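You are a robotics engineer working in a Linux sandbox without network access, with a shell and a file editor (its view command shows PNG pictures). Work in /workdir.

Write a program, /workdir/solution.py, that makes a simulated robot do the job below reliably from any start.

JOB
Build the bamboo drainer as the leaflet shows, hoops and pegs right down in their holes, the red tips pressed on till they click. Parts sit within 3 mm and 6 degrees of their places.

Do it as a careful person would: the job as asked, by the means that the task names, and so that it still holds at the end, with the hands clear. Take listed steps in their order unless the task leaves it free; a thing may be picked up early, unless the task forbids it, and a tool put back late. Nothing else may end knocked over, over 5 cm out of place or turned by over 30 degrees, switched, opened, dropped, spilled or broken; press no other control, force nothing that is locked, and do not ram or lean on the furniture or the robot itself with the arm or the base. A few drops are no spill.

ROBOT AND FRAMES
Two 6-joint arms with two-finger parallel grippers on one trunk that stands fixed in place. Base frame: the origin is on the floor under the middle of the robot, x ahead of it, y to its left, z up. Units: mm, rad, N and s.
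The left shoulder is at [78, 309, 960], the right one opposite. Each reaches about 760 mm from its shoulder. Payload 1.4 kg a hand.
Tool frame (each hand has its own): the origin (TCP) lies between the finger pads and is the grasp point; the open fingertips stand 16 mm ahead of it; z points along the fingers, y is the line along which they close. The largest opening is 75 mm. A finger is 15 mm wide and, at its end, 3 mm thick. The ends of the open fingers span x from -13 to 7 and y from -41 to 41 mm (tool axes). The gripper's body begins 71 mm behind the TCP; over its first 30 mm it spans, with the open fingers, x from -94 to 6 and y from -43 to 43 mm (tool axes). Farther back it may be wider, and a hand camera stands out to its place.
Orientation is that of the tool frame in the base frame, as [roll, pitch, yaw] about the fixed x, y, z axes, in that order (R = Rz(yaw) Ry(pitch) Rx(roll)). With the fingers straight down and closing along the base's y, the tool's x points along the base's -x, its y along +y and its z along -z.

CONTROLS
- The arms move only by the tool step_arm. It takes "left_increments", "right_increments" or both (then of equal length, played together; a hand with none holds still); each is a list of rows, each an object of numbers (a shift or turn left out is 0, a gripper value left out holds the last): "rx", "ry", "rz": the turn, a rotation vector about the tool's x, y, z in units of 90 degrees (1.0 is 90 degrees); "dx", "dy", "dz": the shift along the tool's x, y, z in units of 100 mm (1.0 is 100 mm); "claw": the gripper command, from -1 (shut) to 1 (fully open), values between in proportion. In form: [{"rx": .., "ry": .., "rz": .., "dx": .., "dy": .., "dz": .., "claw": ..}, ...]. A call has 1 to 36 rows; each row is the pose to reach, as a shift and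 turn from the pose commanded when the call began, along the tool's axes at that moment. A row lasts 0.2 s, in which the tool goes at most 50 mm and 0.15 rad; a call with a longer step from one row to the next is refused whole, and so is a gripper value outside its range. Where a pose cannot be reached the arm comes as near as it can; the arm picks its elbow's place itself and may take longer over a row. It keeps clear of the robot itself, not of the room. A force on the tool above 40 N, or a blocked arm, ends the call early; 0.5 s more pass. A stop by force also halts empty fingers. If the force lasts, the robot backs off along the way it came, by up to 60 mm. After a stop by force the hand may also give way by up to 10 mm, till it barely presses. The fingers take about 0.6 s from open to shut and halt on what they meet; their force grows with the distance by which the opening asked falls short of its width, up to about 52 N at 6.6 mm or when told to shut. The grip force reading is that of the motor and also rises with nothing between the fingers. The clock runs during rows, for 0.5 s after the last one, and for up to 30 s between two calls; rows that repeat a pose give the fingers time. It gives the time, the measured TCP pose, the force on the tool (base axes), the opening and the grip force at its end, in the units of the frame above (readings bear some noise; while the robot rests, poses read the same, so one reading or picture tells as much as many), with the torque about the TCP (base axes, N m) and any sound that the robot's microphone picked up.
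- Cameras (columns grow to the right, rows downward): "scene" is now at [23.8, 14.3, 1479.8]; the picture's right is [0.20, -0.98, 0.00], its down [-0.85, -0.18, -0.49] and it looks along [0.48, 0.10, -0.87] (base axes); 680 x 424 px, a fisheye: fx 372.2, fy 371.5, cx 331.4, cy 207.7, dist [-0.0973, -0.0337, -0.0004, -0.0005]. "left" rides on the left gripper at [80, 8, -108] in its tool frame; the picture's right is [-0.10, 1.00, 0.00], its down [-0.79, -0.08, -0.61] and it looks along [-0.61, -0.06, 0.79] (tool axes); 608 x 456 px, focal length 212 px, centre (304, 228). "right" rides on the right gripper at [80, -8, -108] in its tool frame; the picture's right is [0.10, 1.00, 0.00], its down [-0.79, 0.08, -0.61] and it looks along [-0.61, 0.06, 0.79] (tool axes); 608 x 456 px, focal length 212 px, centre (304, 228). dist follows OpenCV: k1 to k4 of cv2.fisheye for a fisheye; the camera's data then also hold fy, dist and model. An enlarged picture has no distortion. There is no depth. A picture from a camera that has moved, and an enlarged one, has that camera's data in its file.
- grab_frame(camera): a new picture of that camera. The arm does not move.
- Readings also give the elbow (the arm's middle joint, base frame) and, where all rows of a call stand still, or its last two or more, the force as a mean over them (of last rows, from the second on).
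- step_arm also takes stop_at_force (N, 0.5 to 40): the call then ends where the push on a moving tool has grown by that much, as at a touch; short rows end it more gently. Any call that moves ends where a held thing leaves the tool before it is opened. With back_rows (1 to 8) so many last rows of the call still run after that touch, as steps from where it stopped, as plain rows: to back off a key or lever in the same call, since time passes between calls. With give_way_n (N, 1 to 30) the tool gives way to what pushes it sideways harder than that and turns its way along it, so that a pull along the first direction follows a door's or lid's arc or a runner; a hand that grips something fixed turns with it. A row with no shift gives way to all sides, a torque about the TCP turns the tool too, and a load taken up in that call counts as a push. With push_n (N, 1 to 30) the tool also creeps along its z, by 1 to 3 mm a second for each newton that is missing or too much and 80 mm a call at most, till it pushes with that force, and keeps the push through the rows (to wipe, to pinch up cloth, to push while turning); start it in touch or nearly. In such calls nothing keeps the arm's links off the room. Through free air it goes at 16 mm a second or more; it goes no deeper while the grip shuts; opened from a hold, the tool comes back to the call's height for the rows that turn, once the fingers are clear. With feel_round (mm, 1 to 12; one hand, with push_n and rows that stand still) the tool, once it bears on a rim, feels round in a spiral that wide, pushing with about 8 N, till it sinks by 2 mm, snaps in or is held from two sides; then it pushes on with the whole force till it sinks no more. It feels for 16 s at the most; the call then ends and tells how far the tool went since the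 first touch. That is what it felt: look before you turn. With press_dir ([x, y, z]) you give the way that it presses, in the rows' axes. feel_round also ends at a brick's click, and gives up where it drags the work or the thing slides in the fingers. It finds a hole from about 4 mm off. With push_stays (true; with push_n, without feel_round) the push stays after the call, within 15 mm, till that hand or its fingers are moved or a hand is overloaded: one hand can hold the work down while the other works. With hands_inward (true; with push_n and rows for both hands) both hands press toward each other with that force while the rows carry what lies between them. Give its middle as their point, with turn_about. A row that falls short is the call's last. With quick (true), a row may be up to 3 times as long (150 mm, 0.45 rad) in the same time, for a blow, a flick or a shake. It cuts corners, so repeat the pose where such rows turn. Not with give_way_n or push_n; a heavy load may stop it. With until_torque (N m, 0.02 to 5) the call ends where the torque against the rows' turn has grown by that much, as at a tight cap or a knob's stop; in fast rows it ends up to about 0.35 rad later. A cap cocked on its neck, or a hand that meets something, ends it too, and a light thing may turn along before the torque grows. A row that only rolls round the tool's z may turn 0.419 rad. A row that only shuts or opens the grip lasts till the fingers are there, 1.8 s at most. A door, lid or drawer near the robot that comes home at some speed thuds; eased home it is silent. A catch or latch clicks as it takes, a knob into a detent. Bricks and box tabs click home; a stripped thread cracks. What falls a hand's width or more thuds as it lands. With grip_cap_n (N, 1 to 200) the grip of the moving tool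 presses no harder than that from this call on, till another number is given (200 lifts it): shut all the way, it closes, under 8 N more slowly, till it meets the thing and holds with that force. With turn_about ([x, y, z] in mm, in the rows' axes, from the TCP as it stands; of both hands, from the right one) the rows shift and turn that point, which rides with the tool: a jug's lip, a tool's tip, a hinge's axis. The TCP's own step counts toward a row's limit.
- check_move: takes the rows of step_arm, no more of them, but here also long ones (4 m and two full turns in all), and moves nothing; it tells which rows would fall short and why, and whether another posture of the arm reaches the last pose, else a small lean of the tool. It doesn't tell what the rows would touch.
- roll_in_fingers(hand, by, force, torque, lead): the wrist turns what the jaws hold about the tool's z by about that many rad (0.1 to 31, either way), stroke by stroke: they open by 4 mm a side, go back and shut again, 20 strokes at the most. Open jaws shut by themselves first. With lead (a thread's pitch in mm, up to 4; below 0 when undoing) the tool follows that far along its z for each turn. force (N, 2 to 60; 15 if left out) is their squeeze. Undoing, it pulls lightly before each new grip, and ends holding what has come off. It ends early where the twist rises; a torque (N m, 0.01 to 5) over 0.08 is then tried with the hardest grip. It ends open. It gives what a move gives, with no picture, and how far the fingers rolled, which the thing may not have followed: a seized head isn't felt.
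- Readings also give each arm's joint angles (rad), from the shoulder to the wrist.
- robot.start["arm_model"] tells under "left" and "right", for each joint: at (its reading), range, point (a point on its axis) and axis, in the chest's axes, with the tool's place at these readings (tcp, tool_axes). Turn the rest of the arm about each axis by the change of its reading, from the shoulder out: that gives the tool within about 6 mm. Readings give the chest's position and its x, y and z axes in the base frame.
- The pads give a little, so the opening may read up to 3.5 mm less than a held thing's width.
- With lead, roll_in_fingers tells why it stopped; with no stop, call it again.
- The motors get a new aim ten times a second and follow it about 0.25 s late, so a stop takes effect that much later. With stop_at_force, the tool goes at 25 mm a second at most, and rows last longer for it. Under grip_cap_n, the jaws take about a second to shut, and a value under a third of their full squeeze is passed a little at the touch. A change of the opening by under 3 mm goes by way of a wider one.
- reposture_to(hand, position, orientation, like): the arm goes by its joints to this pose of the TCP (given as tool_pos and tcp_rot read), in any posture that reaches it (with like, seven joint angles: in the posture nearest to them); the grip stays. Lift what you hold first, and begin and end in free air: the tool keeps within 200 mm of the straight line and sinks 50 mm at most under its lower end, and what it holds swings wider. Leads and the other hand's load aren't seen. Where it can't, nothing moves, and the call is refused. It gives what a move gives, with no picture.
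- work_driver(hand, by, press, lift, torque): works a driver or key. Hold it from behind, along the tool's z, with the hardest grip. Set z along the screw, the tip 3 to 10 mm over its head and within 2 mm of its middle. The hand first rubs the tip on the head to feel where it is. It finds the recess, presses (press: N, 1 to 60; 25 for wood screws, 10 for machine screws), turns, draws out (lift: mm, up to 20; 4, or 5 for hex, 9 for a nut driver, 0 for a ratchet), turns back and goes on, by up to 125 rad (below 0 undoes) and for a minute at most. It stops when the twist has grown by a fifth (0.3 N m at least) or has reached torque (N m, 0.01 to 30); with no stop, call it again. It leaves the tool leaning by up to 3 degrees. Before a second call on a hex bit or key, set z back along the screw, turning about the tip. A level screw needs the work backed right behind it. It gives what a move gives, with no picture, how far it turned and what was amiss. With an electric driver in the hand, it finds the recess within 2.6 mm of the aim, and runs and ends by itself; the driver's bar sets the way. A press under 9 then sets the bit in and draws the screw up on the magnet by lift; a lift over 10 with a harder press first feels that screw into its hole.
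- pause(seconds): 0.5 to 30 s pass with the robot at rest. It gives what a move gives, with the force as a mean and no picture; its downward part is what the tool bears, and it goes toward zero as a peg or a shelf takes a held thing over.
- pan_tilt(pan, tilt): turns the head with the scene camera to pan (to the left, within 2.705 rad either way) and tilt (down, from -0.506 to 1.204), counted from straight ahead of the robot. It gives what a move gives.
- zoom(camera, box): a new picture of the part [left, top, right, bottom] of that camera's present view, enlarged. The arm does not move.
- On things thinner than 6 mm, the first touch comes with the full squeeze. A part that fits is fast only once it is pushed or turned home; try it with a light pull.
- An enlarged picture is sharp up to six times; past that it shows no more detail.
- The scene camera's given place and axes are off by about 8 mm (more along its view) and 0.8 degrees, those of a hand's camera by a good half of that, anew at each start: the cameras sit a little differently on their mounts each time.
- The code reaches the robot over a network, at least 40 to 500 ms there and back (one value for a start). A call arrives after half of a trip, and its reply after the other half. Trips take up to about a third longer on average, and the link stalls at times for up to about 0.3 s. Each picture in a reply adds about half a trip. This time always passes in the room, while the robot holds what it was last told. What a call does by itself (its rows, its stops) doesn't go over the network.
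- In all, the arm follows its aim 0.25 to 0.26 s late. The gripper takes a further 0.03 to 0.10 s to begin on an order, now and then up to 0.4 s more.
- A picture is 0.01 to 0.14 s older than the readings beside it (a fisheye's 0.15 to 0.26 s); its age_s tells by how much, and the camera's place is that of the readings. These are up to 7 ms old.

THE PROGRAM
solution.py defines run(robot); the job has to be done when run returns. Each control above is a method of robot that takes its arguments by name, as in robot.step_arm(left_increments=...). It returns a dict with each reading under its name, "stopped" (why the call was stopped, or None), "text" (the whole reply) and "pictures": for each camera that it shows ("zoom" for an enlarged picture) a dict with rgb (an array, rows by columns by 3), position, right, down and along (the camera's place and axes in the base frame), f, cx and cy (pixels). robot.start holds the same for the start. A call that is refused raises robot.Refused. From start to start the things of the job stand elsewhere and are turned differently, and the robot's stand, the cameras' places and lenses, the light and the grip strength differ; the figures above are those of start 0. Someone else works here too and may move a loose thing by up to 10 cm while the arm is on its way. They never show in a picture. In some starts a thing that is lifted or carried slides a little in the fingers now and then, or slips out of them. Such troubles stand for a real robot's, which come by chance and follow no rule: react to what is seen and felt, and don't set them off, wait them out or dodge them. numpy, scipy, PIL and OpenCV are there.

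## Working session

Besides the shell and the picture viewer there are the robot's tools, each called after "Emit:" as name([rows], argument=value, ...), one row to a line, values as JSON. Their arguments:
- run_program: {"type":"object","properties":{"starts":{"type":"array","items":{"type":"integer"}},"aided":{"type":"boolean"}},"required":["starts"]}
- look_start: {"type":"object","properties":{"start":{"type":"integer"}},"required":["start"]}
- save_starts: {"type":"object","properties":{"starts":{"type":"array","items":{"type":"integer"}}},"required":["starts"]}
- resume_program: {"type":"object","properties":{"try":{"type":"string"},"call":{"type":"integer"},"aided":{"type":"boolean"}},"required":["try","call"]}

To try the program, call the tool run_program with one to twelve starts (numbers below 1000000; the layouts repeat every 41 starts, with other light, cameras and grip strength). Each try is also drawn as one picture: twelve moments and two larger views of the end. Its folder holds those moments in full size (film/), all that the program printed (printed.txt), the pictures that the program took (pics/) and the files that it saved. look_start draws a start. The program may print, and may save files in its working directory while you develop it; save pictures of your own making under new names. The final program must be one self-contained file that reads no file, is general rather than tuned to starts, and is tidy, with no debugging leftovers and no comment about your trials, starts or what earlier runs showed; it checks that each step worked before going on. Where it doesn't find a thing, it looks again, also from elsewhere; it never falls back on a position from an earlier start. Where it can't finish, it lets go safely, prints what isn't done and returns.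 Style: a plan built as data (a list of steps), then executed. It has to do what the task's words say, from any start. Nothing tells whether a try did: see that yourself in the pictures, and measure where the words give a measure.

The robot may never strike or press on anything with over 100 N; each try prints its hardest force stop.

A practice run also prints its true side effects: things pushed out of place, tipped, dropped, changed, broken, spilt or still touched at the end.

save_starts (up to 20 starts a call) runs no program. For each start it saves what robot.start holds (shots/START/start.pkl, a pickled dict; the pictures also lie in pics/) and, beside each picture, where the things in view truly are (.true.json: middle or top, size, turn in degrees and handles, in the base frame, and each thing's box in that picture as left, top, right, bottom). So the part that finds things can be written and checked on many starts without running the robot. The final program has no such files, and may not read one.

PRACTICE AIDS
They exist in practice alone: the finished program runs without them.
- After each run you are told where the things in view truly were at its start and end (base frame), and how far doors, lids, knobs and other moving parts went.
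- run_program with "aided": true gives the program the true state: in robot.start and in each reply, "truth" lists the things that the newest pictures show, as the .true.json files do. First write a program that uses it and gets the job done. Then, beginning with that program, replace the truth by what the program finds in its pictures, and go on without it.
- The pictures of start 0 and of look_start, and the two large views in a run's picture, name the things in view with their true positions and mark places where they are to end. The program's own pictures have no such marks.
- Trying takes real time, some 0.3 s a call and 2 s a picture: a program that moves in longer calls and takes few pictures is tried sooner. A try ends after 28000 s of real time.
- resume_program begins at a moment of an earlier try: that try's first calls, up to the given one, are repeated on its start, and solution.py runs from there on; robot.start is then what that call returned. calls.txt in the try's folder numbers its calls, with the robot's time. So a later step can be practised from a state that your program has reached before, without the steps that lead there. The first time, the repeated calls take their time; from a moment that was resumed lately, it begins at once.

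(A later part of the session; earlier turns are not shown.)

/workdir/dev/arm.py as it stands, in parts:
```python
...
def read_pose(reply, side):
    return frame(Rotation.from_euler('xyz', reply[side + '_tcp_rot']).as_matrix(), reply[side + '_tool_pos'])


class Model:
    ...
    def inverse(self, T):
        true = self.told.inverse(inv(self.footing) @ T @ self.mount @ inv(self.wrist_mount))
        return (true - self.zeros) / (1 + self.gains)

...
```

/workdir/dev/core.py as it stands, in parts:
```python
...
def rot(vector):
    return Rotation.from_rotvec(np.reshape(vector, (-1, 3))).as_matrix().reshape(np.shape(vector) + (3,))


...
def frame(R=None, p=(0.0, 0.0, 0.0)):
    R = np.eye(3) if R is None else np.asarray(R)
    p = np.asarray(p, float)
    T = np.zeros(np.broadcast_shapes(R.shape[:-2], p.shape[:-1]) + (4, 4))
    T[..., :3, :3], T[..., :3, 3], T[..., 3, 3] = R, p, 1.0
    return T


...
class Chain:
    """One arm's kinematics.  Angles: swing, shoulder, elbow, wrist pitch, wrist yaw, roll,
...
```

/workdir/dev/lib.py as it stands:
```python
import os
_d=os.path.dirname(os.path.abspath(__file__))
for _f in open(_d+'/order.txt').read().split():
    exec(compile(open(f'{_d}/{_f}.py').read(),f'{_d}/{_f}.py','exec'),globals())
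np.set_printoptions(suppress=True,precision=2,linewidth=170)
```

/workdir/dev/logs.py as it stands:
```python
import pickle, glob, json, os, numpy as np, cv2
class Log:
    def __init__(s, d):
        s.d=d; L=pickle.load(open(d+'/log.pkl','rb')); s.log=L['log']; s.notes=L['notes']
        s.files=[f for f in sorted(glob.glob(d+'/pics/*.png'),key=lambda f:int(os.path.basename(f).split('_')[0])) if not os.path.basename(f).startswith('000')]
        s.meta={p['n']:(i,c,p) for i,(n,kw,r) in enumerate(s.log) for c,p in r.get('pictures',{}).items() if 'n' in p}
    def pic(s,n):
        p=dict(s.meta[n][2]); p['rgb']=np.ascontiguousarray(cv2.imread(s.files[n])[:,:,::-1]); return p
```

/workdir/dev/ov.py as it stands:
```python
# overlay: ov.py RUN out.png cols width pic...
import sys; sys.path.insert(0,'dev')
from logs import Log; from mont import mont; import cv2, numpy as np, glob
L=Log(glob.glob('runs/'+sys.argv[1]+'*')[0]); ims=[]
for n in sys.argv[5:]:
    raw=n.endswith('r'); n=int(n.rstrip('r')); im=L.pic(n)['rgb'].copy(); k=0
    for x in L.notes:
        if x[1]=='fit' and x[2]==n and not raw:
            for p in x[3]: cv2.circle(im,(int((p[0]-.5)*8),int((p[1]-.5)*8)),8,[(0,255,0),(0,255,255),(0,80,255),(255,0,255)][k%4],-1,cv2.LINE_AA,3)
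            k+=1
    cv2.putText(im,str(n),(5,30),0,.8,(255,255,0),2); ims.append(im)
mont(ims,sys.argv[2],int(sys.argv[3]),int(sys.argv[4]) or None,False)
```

```bash
cd /workdir; sed -n '121,260p' runs/016_start5/trace.txt | grep -v "^ *[0-9]*   bear" | cut -c1-130; grep -i -m3 "sound\|heard\|click" runs/016_start5/calls.txt; python3 - <<'EOF'
import sys; sys.path.insert(0,'dev')
from logs import Log
L=Log('runs/016_start5')
print(L.log[108][2]['text'])
print(list(L.log[108][2].keys()))
EOF
```

```text
226   opening 23.8 grip 0.1
232 TAKE low hoop [368 313 751] lean 11
235    fit pic 63 solids 14 sup 0.89 n 209 moved [0.2 -0.7 0.1][0.2 0.2 -0.2]
237    fit pic 64 solids 14 sup 0.89 n 209 moved [-1.0 0.1 -0.4][0.0 0.1 0.0]
239    fit pic 65 solids 14 sup 0.90 n 203 moved [-0.1 -0.1 -0.2][0.0 0.1 0.0]
239   settle True [-0.5 -1.2 -0.3][-0.2 -0.2 -0.1]
244   settle True [0.7 0.5 0.5][0.3 0.3 -0.1]
245   opening 4.9 grip 53.1
247 FIT (-74.15, 0.0, -17.0)
249    fit pic 66 solids 13 sup 0.90 n 76 moved [-0.1 0.1 -0.0][-0.4 0.5 0.1]
249    fit pic 66 solids 13 sup 0.91 n 75 moved [-0.1 0.1 -0.1][-0.5 0.5 0.1]
249    fit pic 66 solids 53 sup 0.79 n 459 moved [0.2 -0.3 -1.2][0.5 -0.2 0.1]
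251    fit pic 67 solids 13 sup 0.94 n 93 moved [0.0 0.0 0.1][0.0 -0.0 -0.0]
251    fit pic 67 solids 13 sup 0.95 n 93 moved [0.0 0.1 0.1][0.1 -0.0 -0.1]
251    fit pic 67 solids 53 sup 0.64 n 515 moved [-0.5 2.2 1.2][0.4 -0.1 0.3]
253    fit pic 68 solids 13 sup 0.93 n 96 moved [0.0 0.0 0.1][0.0 -0.0 -0.0]
253    fit pic 68 solids 13 sup 0.93 n 96 moved [0.1 0.1 0.2][0.0 -0.0 -0.0]
253    fit pic 68 solids 53 sup 0.63 n 569 moved [0.7 0.9 -0.2][0.1 -0.1 0.1]
253  enter lean 10 [-1.6 -2.3 34.8][-0.5 -0.2 -0.5]
259   settle False [1.0 -0.6 1.1][0.2 -0.2 0.1]
260    fit pic 69 solids 13 sup 0.91 n 114 moved [0.1 0.1 0.1][0.1 -0.1 -0.0]
260    fit pic 69 solids 13 sup 0.91 n 115 moved [0.1 0.2 0.2][0.1 -0.2 -0.1]
260    fit pic 69 solids 13 sup 0.68 n 104 moved [-1.1 0.1 1.1][0.1 0.1 0.1]
260   look [2.2 -0.2 23.1][0.2 -0.5 -0.2]
262   settle True [-0.2 -0.1 -0.1][0.3 0.1 0.1]
263    fit pic 70 solids 13 sup 0.91 n 114 moved [0.0 0.0 0.0][-0.0 0.0 -0.0]
263    fit pic 70 solids 13 sup 0.91 n 114 moved [0.1 0.1 0.2][-0.0 -0.0 -0.1]
263    fit pic 70 solids 13 sup 0.67 n 106 moved [0.6 0.0 0.6][-0.1 0.1 -0.1]
263   look [-0.8 0.1 22.6][0.4 -0.1 0.2]
269   settle False [0.6 0.1 -0.7][0.2 -0.2 -0.1]
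270   go [-0.6 -0.1 15.8][-0.0 -0.1 -0.1] F [-0 -2 1]
271   go [-1.2 0.0 10.5][0.1 0.1 -0.0] F [-4 3 -0]
283   opening 24.0 grip 0.1
289 TAKE cup [437 421 767] lean 30
292    fit pic 74 solids 2 sup 0.92 n 221 moved [1.1 -0.9 1.1][-0.2 -0.5 -0.0]
294    fit pic 75 solids 2 sup 0.98 n 210 moved [-1.1 -1.1 -0.5][-0.0 0.4 0.1]
294   settle True [1.1 0.9 2.3][0.1 -0.5 -0.2]
297   settle True [-0.9 -0.4 -1.3][-0.5 -0.1 -0.3]
298   opening 57.5 grip 15.6
300 FIT (123.5, 2.2, 0.0)
302    fit pic 76 solids 2 sup 0.85 n 167 moved [0.4 -0.5 0.3][-0.0 0.1 -0.0]
302    fit pic 76 solids 2 sup 0.85 n 167 moved [0.4 -0.5 0.3][-0.0 0.1 0.0]
302    fit pic 76 solids 66 sup 0.87 n 130 moved [0.6 -1.7 -1.0][0.5 0.3 0.2]
302 Traceback (most recent call last):
  File "solution.py", line 1501, in run
    work(_R)
    ~~~~^^^^
  File "solution.py", line 1420, in work
    handler.fit_in(step)
    ~~~~~~~~~~~~~~^^^^^^
  File "solution.py", line 1475, in g
    r = f(self, *a, **k)
  File "solution.py", line 1328, in fit_in
    arm.go(way[(rise > height - 6) & (rise < now + 6)])
    ~~~~~~^^^^^^^^^^^^^^^^^^^^^^^^^^^^^^^^^^^^^^^^^^^^^
  File "solution.py", line 1475, in g
    r = f(self, *a, **k)
  File "solution.py", line 1093, in go
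    raise Trouble(f'the {self.side} arm does not reach that far')
<run_path>.Trouble: the left arm does not reach that far

time: 190.1
left_tool_pos: [326.9, 69.9, 862.4]
left_tcp_rot: [3.03, 0.052, 1.157]
left_force: [0.1, 1.0, -0.8]
left_ft_torque: [-0.03, -0.01, -0.02]
left_opening: 5.0
left_grasp_force: 53.0
left_joint angles: [0.824, 0.344, 0.0, 1.897, 0.777, 1.567, -1.157]
left_elbow: [132.1, 218.3, 1209.2]
right_tool_pos: [236.2, -485.7, 1146.5]
right_tcp_rot: [-3.131, 0.613, 2.341]
right_force: [0.7, -0.3, 0.0]
right_ft_torque: [-0.01, -0.02, -0.01]
right_opening: 75.1
right_grasp_force: 0.1
right_joint angles: [-0.806, -0.257, 0.0, 1.417, 1.368, 1.58, -0.003]
right_elbow: [25.6, -267.9, 1215.1]
left joints allow a turn about the tool's z of: [0.873, -3.316]
chest position: [-0.0, -0.2, 960.0]
chest axes: [[1.0, 0.0, 0.0], [0.0, 1.0, 0.0], [0.0, 0.0, 1.0]]
head pan, tilt: [0.0, 0.799]
['stopped', 'text', 'time', 'left_tool_pos', 'left_tcp_rot', 'left_force', 'left_ft_torque', 'left_opening', 'left_grasp_force', 'left_joint angles', 'left_elbow', 'right_tool_pos', 'right_tcp_rot', 'right_force', 'right_ft_torque', 'right_opening', 'right_grasp_force', 'right_joint angles', 'right_elbow', "left joints allow a turn about the tool's z of", 'chest position', 'chest axes', 'head pan, tilt', 'pictures']
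```

```bash
cd /workdir; python3 dev/ov.py 016_start5 /tmp/a.png 3 0 46 45 56 57 69 76; python3 - <<'EOF'
import sys; sys.path.insert(0,'dev')
from logs import Log
L=Log('runs/016_start5')
ks=set(L.log[108][2].keys())
for i,(n,kw,r) in enumerate(L.log):
    if n=='step_arm':
        e=set(r)-ks
        if e: print(i,e)
        t=[l for l in r['text'].split('\n') if not l.startswith(('left','right','time','chest','head'))]
        if any(t): print(i,t)
EOF
```

```text
2 {"right joints allow a turn about the tool's z of"}
15 {'left_mean force', 'right_mean force'}
19 {'left_mean force', 'right_mean force'}
23 {'left_mean force', 'right_mean force'}
27 {'left_mean force', 'right_mean force'}
30 {'left_mean force', 'right_mean force'}
33 {'left_mean force', 'right_mean force'}
36 {'left_mean force', 'right_mean force'}
40 {"right joints allow a turn about the tool's z of"}
41 {'left_mean force', 'right_mean force', "right joints allow a turn about the tool's z of"}
44 {"right joints allow a turn about the tool's z of"}
45 {'left_mean force', 'right_mean force', "right joints allow a turn about the tool's z of"}
48 {"right joints allow a turn about the tool's z of"}
49 {"right joints allow a turn about the tool's z of"}
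50 {'left_mean force', 'right_mean force', "right joints allow a turn about the tool's z of"}
53 {"right joints allow a turn about the tool's z of"}
54 {'left_mean force', 'right_mean force', "right joints allow a turn about the tool's z of"}
56 {"right joints allow a turn about the tool's z of"}
57 {'left_mean force', 'right_mean force', "right joints allow a turn about the tool's z of"}
59 {"right joints allow a turn about the tool's z of"}
60 {'left_mean force', 'right_mean force', "right joints allow a turn about the tool's z of"}
62 {"right joints allow a turn about the tool's z of"}
63 {'left_mean force', 'right_mean force', "right joints allow a turn about the tool's z of"}
65 {"right joints allow a turn about the tool's z of"}
77 {'left_mean force', 'right_mean force'}
109 {'left_mean force', 'right_mean force'}
123 {'left_mean force', 'right_mean force'}
154 {'left_mean force', 'right_mean force'}
171 {'left_mean force', 'right_mean force'}
225 {'left_mean force', 'right_mean force'}
244 {'left_mean force', 'right_mean force'}
282 {'left_mean force', 'right_mean force'}
297 {'left_mean force', 'right_mean force'}
```

View /tmp/a.png

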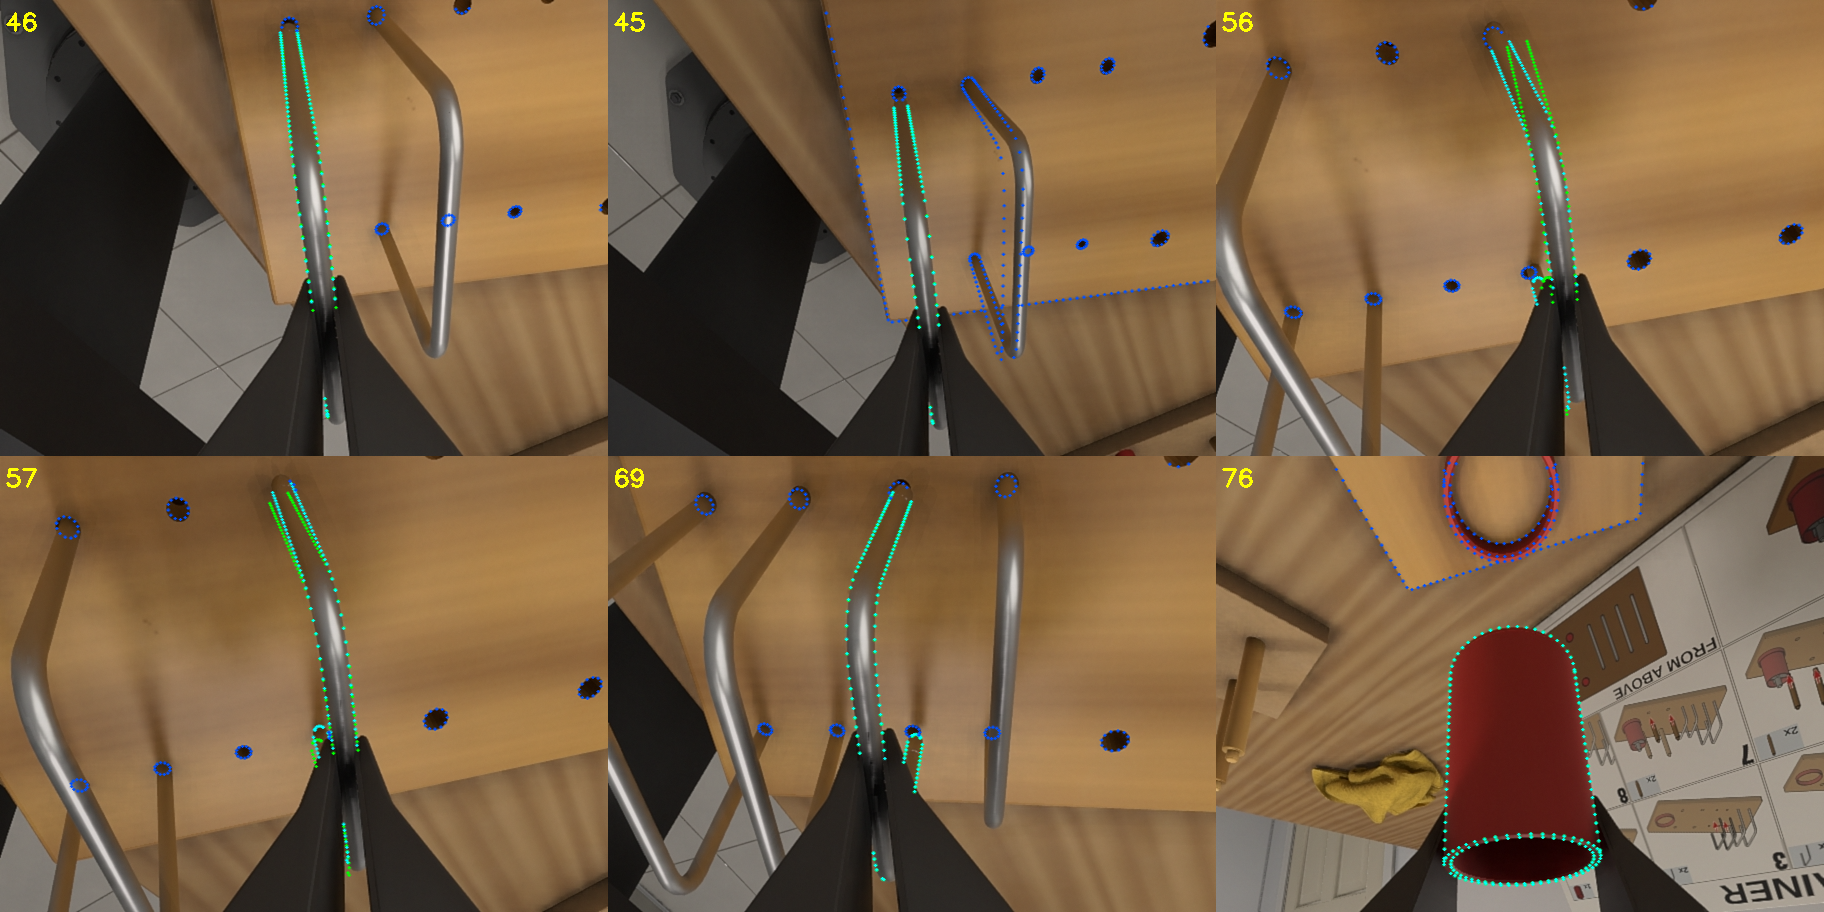

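```bash
cd /workdir; cat dev/play.py | head -20; cat > dev/sv.py <<'EOF'
import sys; sys.path.insert(0,'dev')
from lib import *; from logs import Log; import glob
def calls(d,side):
    L=Log(glob.glob('runs/'+d+'*')[0]); st=L.log[0][2]; ch=Chain(st['arm_model'][side],np.array(st['chest position'])); cmd=read_pose(st,side); q=ch.inverse(cmd); out=[]
    for i,(n,kw,r) in enumerate(L.log):
        rows=kw.get(side+'_increments')
        if rows and 'refused' not in r:
            w=rows[-1]; a0=ch.inverse(cmd); cmd=cmd@frame(rot(np.array([w['rx'],w['ry'],w['rz']])*np.pi/2),np.array([w['dx'],w['dy'],w['dz']])*100)
            q1=ch.inverse(read_pose(r,side)); out.append((i,len(rows),a0,ch.inverse(cmd),q,q1)); q=q1
            if r['stopped']: cmd=read_pose(r,side)
    return out
if __name__=='__main__':
  for i,n,a0,a1,q0,q1 in calls(sys.argv[1],sys.argv[2]):
    if int(sys.argv[3])<=i<=int(sys.argv[4]): print(i,n,'da',np.degrees(a1-a0),'dq',np.degrees(q1-q0),'lag',np.degrees(a1-q1))
EOF
python3 dev/sv.py 016_start5 left 179 213; python3 dev/sv.py 016_start5 left 254 270
```

```text
from stiff import *
def grav(ch,q):
    F=ch.links(q); masses=[(1,[0,0,132],1.2),(2,[130,0,50],1.0),(3,[30,0,-50],.45),(4,[0,0,-25],.35),(5,[0,0,-80],.6)]
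    tau=np.zeros(6)
    for j,a in enumerate('zyyyxz'):
        ax=F[j][:3,'xyz'.index(a)]*(1 if j<5 else -1)
        for l,c,m in masses:
            if l>=j: tau[j]+=ax@np.cross(carry(F[l],c)-F[j][:3,3],[0,0,-9.81e-3*m])
    return tau
def calls(d,h):
    L=Log(d); st=L.log[0][2]; ch=Chain(st['arm_model'][h],np.array([0,0,960.])); cmd=read_pose(st,h); q0=ch.inverse(cmd); qc0=q0; out=[]
    for i,(n,kw,r) in enumerate(L.log):
        if n!='step_arm' or h+'_increments' not in kw or 'refused' in r: continue
        P=np.array([cmd@frame(rot(np.array([w['rx'],w['ry'],w['rz']])*np.pi/2),np.array([w['dx'],w['dy'],w['dz']])*100) for w in kw[h+'_increments']]); cmd=P[-1]
        q=ch.inverse(read_pose(r,h)); Q=ch.inverse(P)
        out.append(dict(Q=np.degrees(np.vstack([qc0,Q])),q0=np.degrees(q0),q=np.degrees(q),g=grav(ch,q),stop=r['stopped'],i=i)); q0=q; qc0=Q[-1]
    return out
if __name__=='__main__':
  for d in ('runs/006_start0','runs/006_start14'):
    for h in ('left','right'):
180 2 da [-0.   -0.    2.33 -2.79  0.21 -0.23] dq [-0.05  0.13  1.47 -1.97  0.32 -0.04] lag [-0.11  0.5   1.35 -1.57  0.49 -0.59]
181 1 da [ 0.    0.    0.9  -0.95  0.   -0.31] dq [-0.1  -0.27  0.71 -1.19  0.41 -0.51] lag [-0.01  0.77  1.54 -1.33  0.08 -0.4 ]
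182 1 da [ 0.    0.    0.68 -0.24 -0.79  0.6 ] dq [ 0.16 -0.05  0.26 -0.6  -0.15  0.22] lag [-0.17  0.82  1.96 -0.97 -0.56 -0.02]
183 2 da [-0.   -0.    0.49  0.85 -0.38 -0.  ] dq [-0.05 -0.42  0.79 -0.68 -0.01 -0.02] lag [-0.12  1.24  1.65  0.56 -0.93  0.  ]
184 2 da [ 0.    0.78 -1.38  1.46 -0.35  0.  ] dq [-0.03  0.25 -0.4   0.37 -0.08  0.04] lag [-0.1   1.77  0.67  1.66 -1.2  -0.03]
185 2 da [ 0.    0.8  -0.54  1.25 -0.22  0.  ] dq [ 0.08  0.24 -0.35  0.38 -0.1   0.03] lag [-0.18  2.32  0.48  2.52 -1.32 -0.06]
187 4 da [-1.58 -3.22  3.08 -2.16  3.11 -0.  ] dq [-1.16 -1.53  2.45 -2.25  1.91 -0.02] lag [-0.6   0.64  1.12  2.62 -0.12 -0.04]
188 2 da [-0.52 -0.87  1.12 -0.4   1.04 -0.57] dq [-0.57 -0.76  1.3  -0.9   0.95 -0.31] lag [-0.55  0.53  0.94  3.12 -0.02 -0.3 ]
189 1 da [0.   0.   0.   0.74 0.18 0.57] dq [ 0.03 -0.04  0.15  0.22  0.03  0.18] lag [-0.58  0.58  0.79  3.63  0.13  0.09]
190 1 da [-0.    0.   -0.95  0.27  0.16  0.  ] dq [-0.18  0.   -0.25  0.54  0.16 -0.08] lag [-0.4   0.57  0.09  3.36  0.13  0.17]
191 1 da [ 0.    0.    0.   -0.94  0.24  0.  ] dq [-0.05  0.04 -0.04  0.04  0.11 -0.02] lag [-0.36  0.53  0.13  2.37  0.26  0.19]
192 1 da [ 0.    0.    0.   -0.48  0.2  -0.51] dq [ 0.01  0.05 -0.08  0.03  0.01 -0.05] lag [-0.36  0.48  0.21  1.86  0.45 -0.28]
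194 3 da [ 1.37 -0.81 -0.37  1.22 -2.86  1.37] dq [ 0.8   0.   -0.21  1.12 -1.56  0.88] lag [ 0.2  -0.33  0.05  1.97 -0.85  0.21]
195 2 da [ 0.48 -0.94 -0.29 -0.82 -0.93  0.18] dq [ 0.41 -0.08 -0.03  0.36 -1.08  0.02] lag [ 0.28 -1.19 -0.21  0.79 -0.71  0.37]
196 2 da [ 0.   -0.82 -0.39 -0.65  0.8   0.14] dq [ 0.01 -0.58 -0.71  0.5   0.16 -0.03] lag [ 0.26 -1.42  0.1  -0.36 -0.06  0.54]
197 1 da [-0.   -0.    0.   -0.68  0.08  0.18] dq [ 0.07 -0.24  0.05 -0.48  0.03  0.37] lag [ 0.19 -1.18  0.06 -0.56 -0.02  0.35]
198 1 da [ 0.   -0.    1.2  -0.83 -0.62 -0.62] dq [ 0.06 -0.24  0.95 -0.67 -0.42 -0.13] lag [ 0.14 -0.94  0.32 -0.72 -0.22 -0.14]
199 1 da [-0.    0.    0.   -0.46  0.79 -0.  ] dq [-0.05  0.05 -0.03 -0.25  0.21 -0.03] lag [ 0.19 -0.99  0.35 -0.93  0.36 -0.1 ]
201 1 da [ 0.    1.8  -1.19  0.73  0.53 -0.17] dq [ 0.02  0.12 -0.31  0.15  0.25  0.07] lag [ 0.16  0.69 -0.53 -0.34  0.65 -0.34]
202 1 da [ 0.    0.    0.   -0.69  0.31 -0.32] dq [ 0.06  0.11  0.02 -0.57  0.05 -0.38] lag [ 0.11  0.57 -0.55 -0.46  0.9  -0.27]
203 1 da [-0.   -0.   -0.    0.88  0.23  0.59] dq [ 0.    0.02 -0.19  0.39  0.25  0.19] lag [ 0.11  0.55 -0.36  0.03  0.88  0.13]
204 1 da [ 0.    0.   -0.    0.18 -0.63  0.  ] dq [-0.04 -0.01  0.07 -0.06  0.01 -0.04] lag [ 0.15  0.57 -0.43  0.26  0.24  0.17]
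205 1 da [-0.   -0.    0.    0.22 -0.1  -0.  ] dq [ 0.1   0.17 -0.13  0.3  -0.26  0.08] lag [ 0.05  0.4  -0.3   0.18  0.4   0.09]
207 1 da [ 0.    0.    1.48 -1.84 -0.06 -0.54] dq [-0.06  0.05  0.4  -0.83  0.17 -0.18] lag [ 0.11  0.35  0.77 -0.83  0.17 -0.27]
208 1 da [-0.   -0.    0.4  -0.31 -0.15 -0.  ] dq [-0.01 -0.08  0.71 -0.22 -0.   -0.09] lag [ 0.12  0.43  0.46 -0.92  0.03 -0.18]
209 1 da [-0.   -0.    0.   -0.46 -0.12  0.54] dq [ 0.02  0.01  0.24 -0.92 -0.03  0.07] lag [ 0.1   0.42  0.21 -0.47 -0.06  0.29]
210 1 da [-0.    0.   -1.02  1.23 -0.06 -0.  ] dq [ 0.02 -0.02 -0.02  0.04 -0.    0.02] lag [ 0.08  0.44 -0.79  0.72 -0.11  0.27]
211 1 da [ 0.   -0.   -0.45  0.7  -0.16  0.  ] dq [-0.05  0.1  -0.35  0.77 -0.05 -0.02] lag [ 0.13  0.33 -0.89  0.65 -0.22  0.29]
212 1 da [ 0.   -0.   -0.   -0.78  0.59  0.  ] dq [ 0.03  0.03 -0.66  0.09  0.18  0.02] lag [ 0.1   0.31 -0.23 -0.23  0.19  0.27]
213 3 da [ 0.31  0.5   1.28 -0.67 -1.24  0.23] dq [ 0.25  0.14  0.91 -0.63 -0.65  0.34] lag [ 0.16  0.67  0.14 -0.26 -0.4   0.17]
254 1 da [-0.    0.    0.   -0.04  0.29  0.  ] dq [ 0.03  0.67 -0.05  0.15  0.26  0.01] lag [ 0.12  0.34  0.19 -0.55  0.92 -0.49]
255 1 da [-0.   -2.06  0.17 -0.4  -0.    0.  ] dq [ 0.03 -0.14  0.04 -0.5   0.22 -0.02] lag [ 0.09 -1.58  0.31 -0.45  0.7  -0.47]
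256 1 da [ 0.    0.   -1.21  1.29 -0.82  0.55] dq [ 0.   -0.4  -0.47  0.49 -0.2   0.14] lag [ 0.08 -1.18 -0.43  0.35  0.08 -0.06]
257 1 da [ 0.   -0.    1.   -0.71 -0.08  0.  ] dq [-0.04 -0.1   0.19 -0.29  0.13 -0.07] lag [ 0.13 -1.08  0.38 -0.06 -0.13  0.01]
258 1 da [-0.    0.    0.37 -0.   -0.21  0.  ] dq [ 0.08 -0.05  0.14  0.08 -0.19 -0.  ] lag [ 0.05 -1.03  0.61 -0.14 -0.15  0.01]
260 1 da [-0.   -0.    0.    0.83 -0.33 -0.55] dq [-0.01  0.05 -0.05  0.43  0.02 -0.  ] lag [ 0.06 -1.09  0.66  0.26 -0.5  -0.54]
261 1 da [ 0.    0.    0.   -0.59 -0.34  0.  ] dq [-0.02 -0.01  0.06 -0.12 -0.31 -0.14] lag [ 0.08 -1.08  0.59 -0.21 -0.53 -0.39]
263 1 da [-0.    0.    0.67 -0.92  0.63  0.6 ] dq [ 0.05 -0.01  0.4  -0.34  0.12  0.09] lag [ 0.03 -1.07  0.86 -0.79 -0.02  0.12]
264 1 da [ 0.   -0.    0.31 -0.57 -0.62  0.13] dq [ 0.01 -0.06  0.51 -0.69 -0.32  0.11] lag [ 0.02 -1.01  0.66 -0.67 -0.32  0.14]
265 1 da [ 0.   -0.    0.   -0.11  0.77  0.  ] dq [-0.01  0.01  0.09 -0.04  0.16 -0.04] lag [ 0.03 -1.02  0.58 -0.74  0.3   0.17]
266 1 da [ 0.    0.   -0.87  0.69  0.09  0.  ] dq [ 0.04 -0.04 -0.07  0.05  0.03  0.03] lag [-0.01 -0.98 -0.23 -0.1   0.36  0.14]
267 1 da [-0.    0.   -0.   -0.67 -0.   -0.  ] dq [-0.1   0.16 -0.27 -0.21 -0.01 -0.05] lag [ 0.09 -1.14  0.04 -0.56  0.38  0.19]
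268 1 da [ 0.    0.   -0.    0.84  0.17  0.  ] dq [ 0.13 -0.03  0.05  0.2   0.08  0.24] lag [-0.04 -1.11 -0.02  0.08  0.47 -0.05]
269 2 da [ 0.09  1.65  1.07 -1.21 -0.79  0.01] dq [-0.04 -0.03  0.74 -0.77 -0.17 -0.02] lag [ 0.09  0.57  0.31 -0.36 -0.16 -0.02]
270 2 da [ 0.12  0.57  0.18 -0.65 -0.09  0.03] dq [ 0.01  0.62  0.25 -0.61 -0.11 -0.08] lag [ 0.2   0.52  0.24 -0.41 -0.14  0.08]
```

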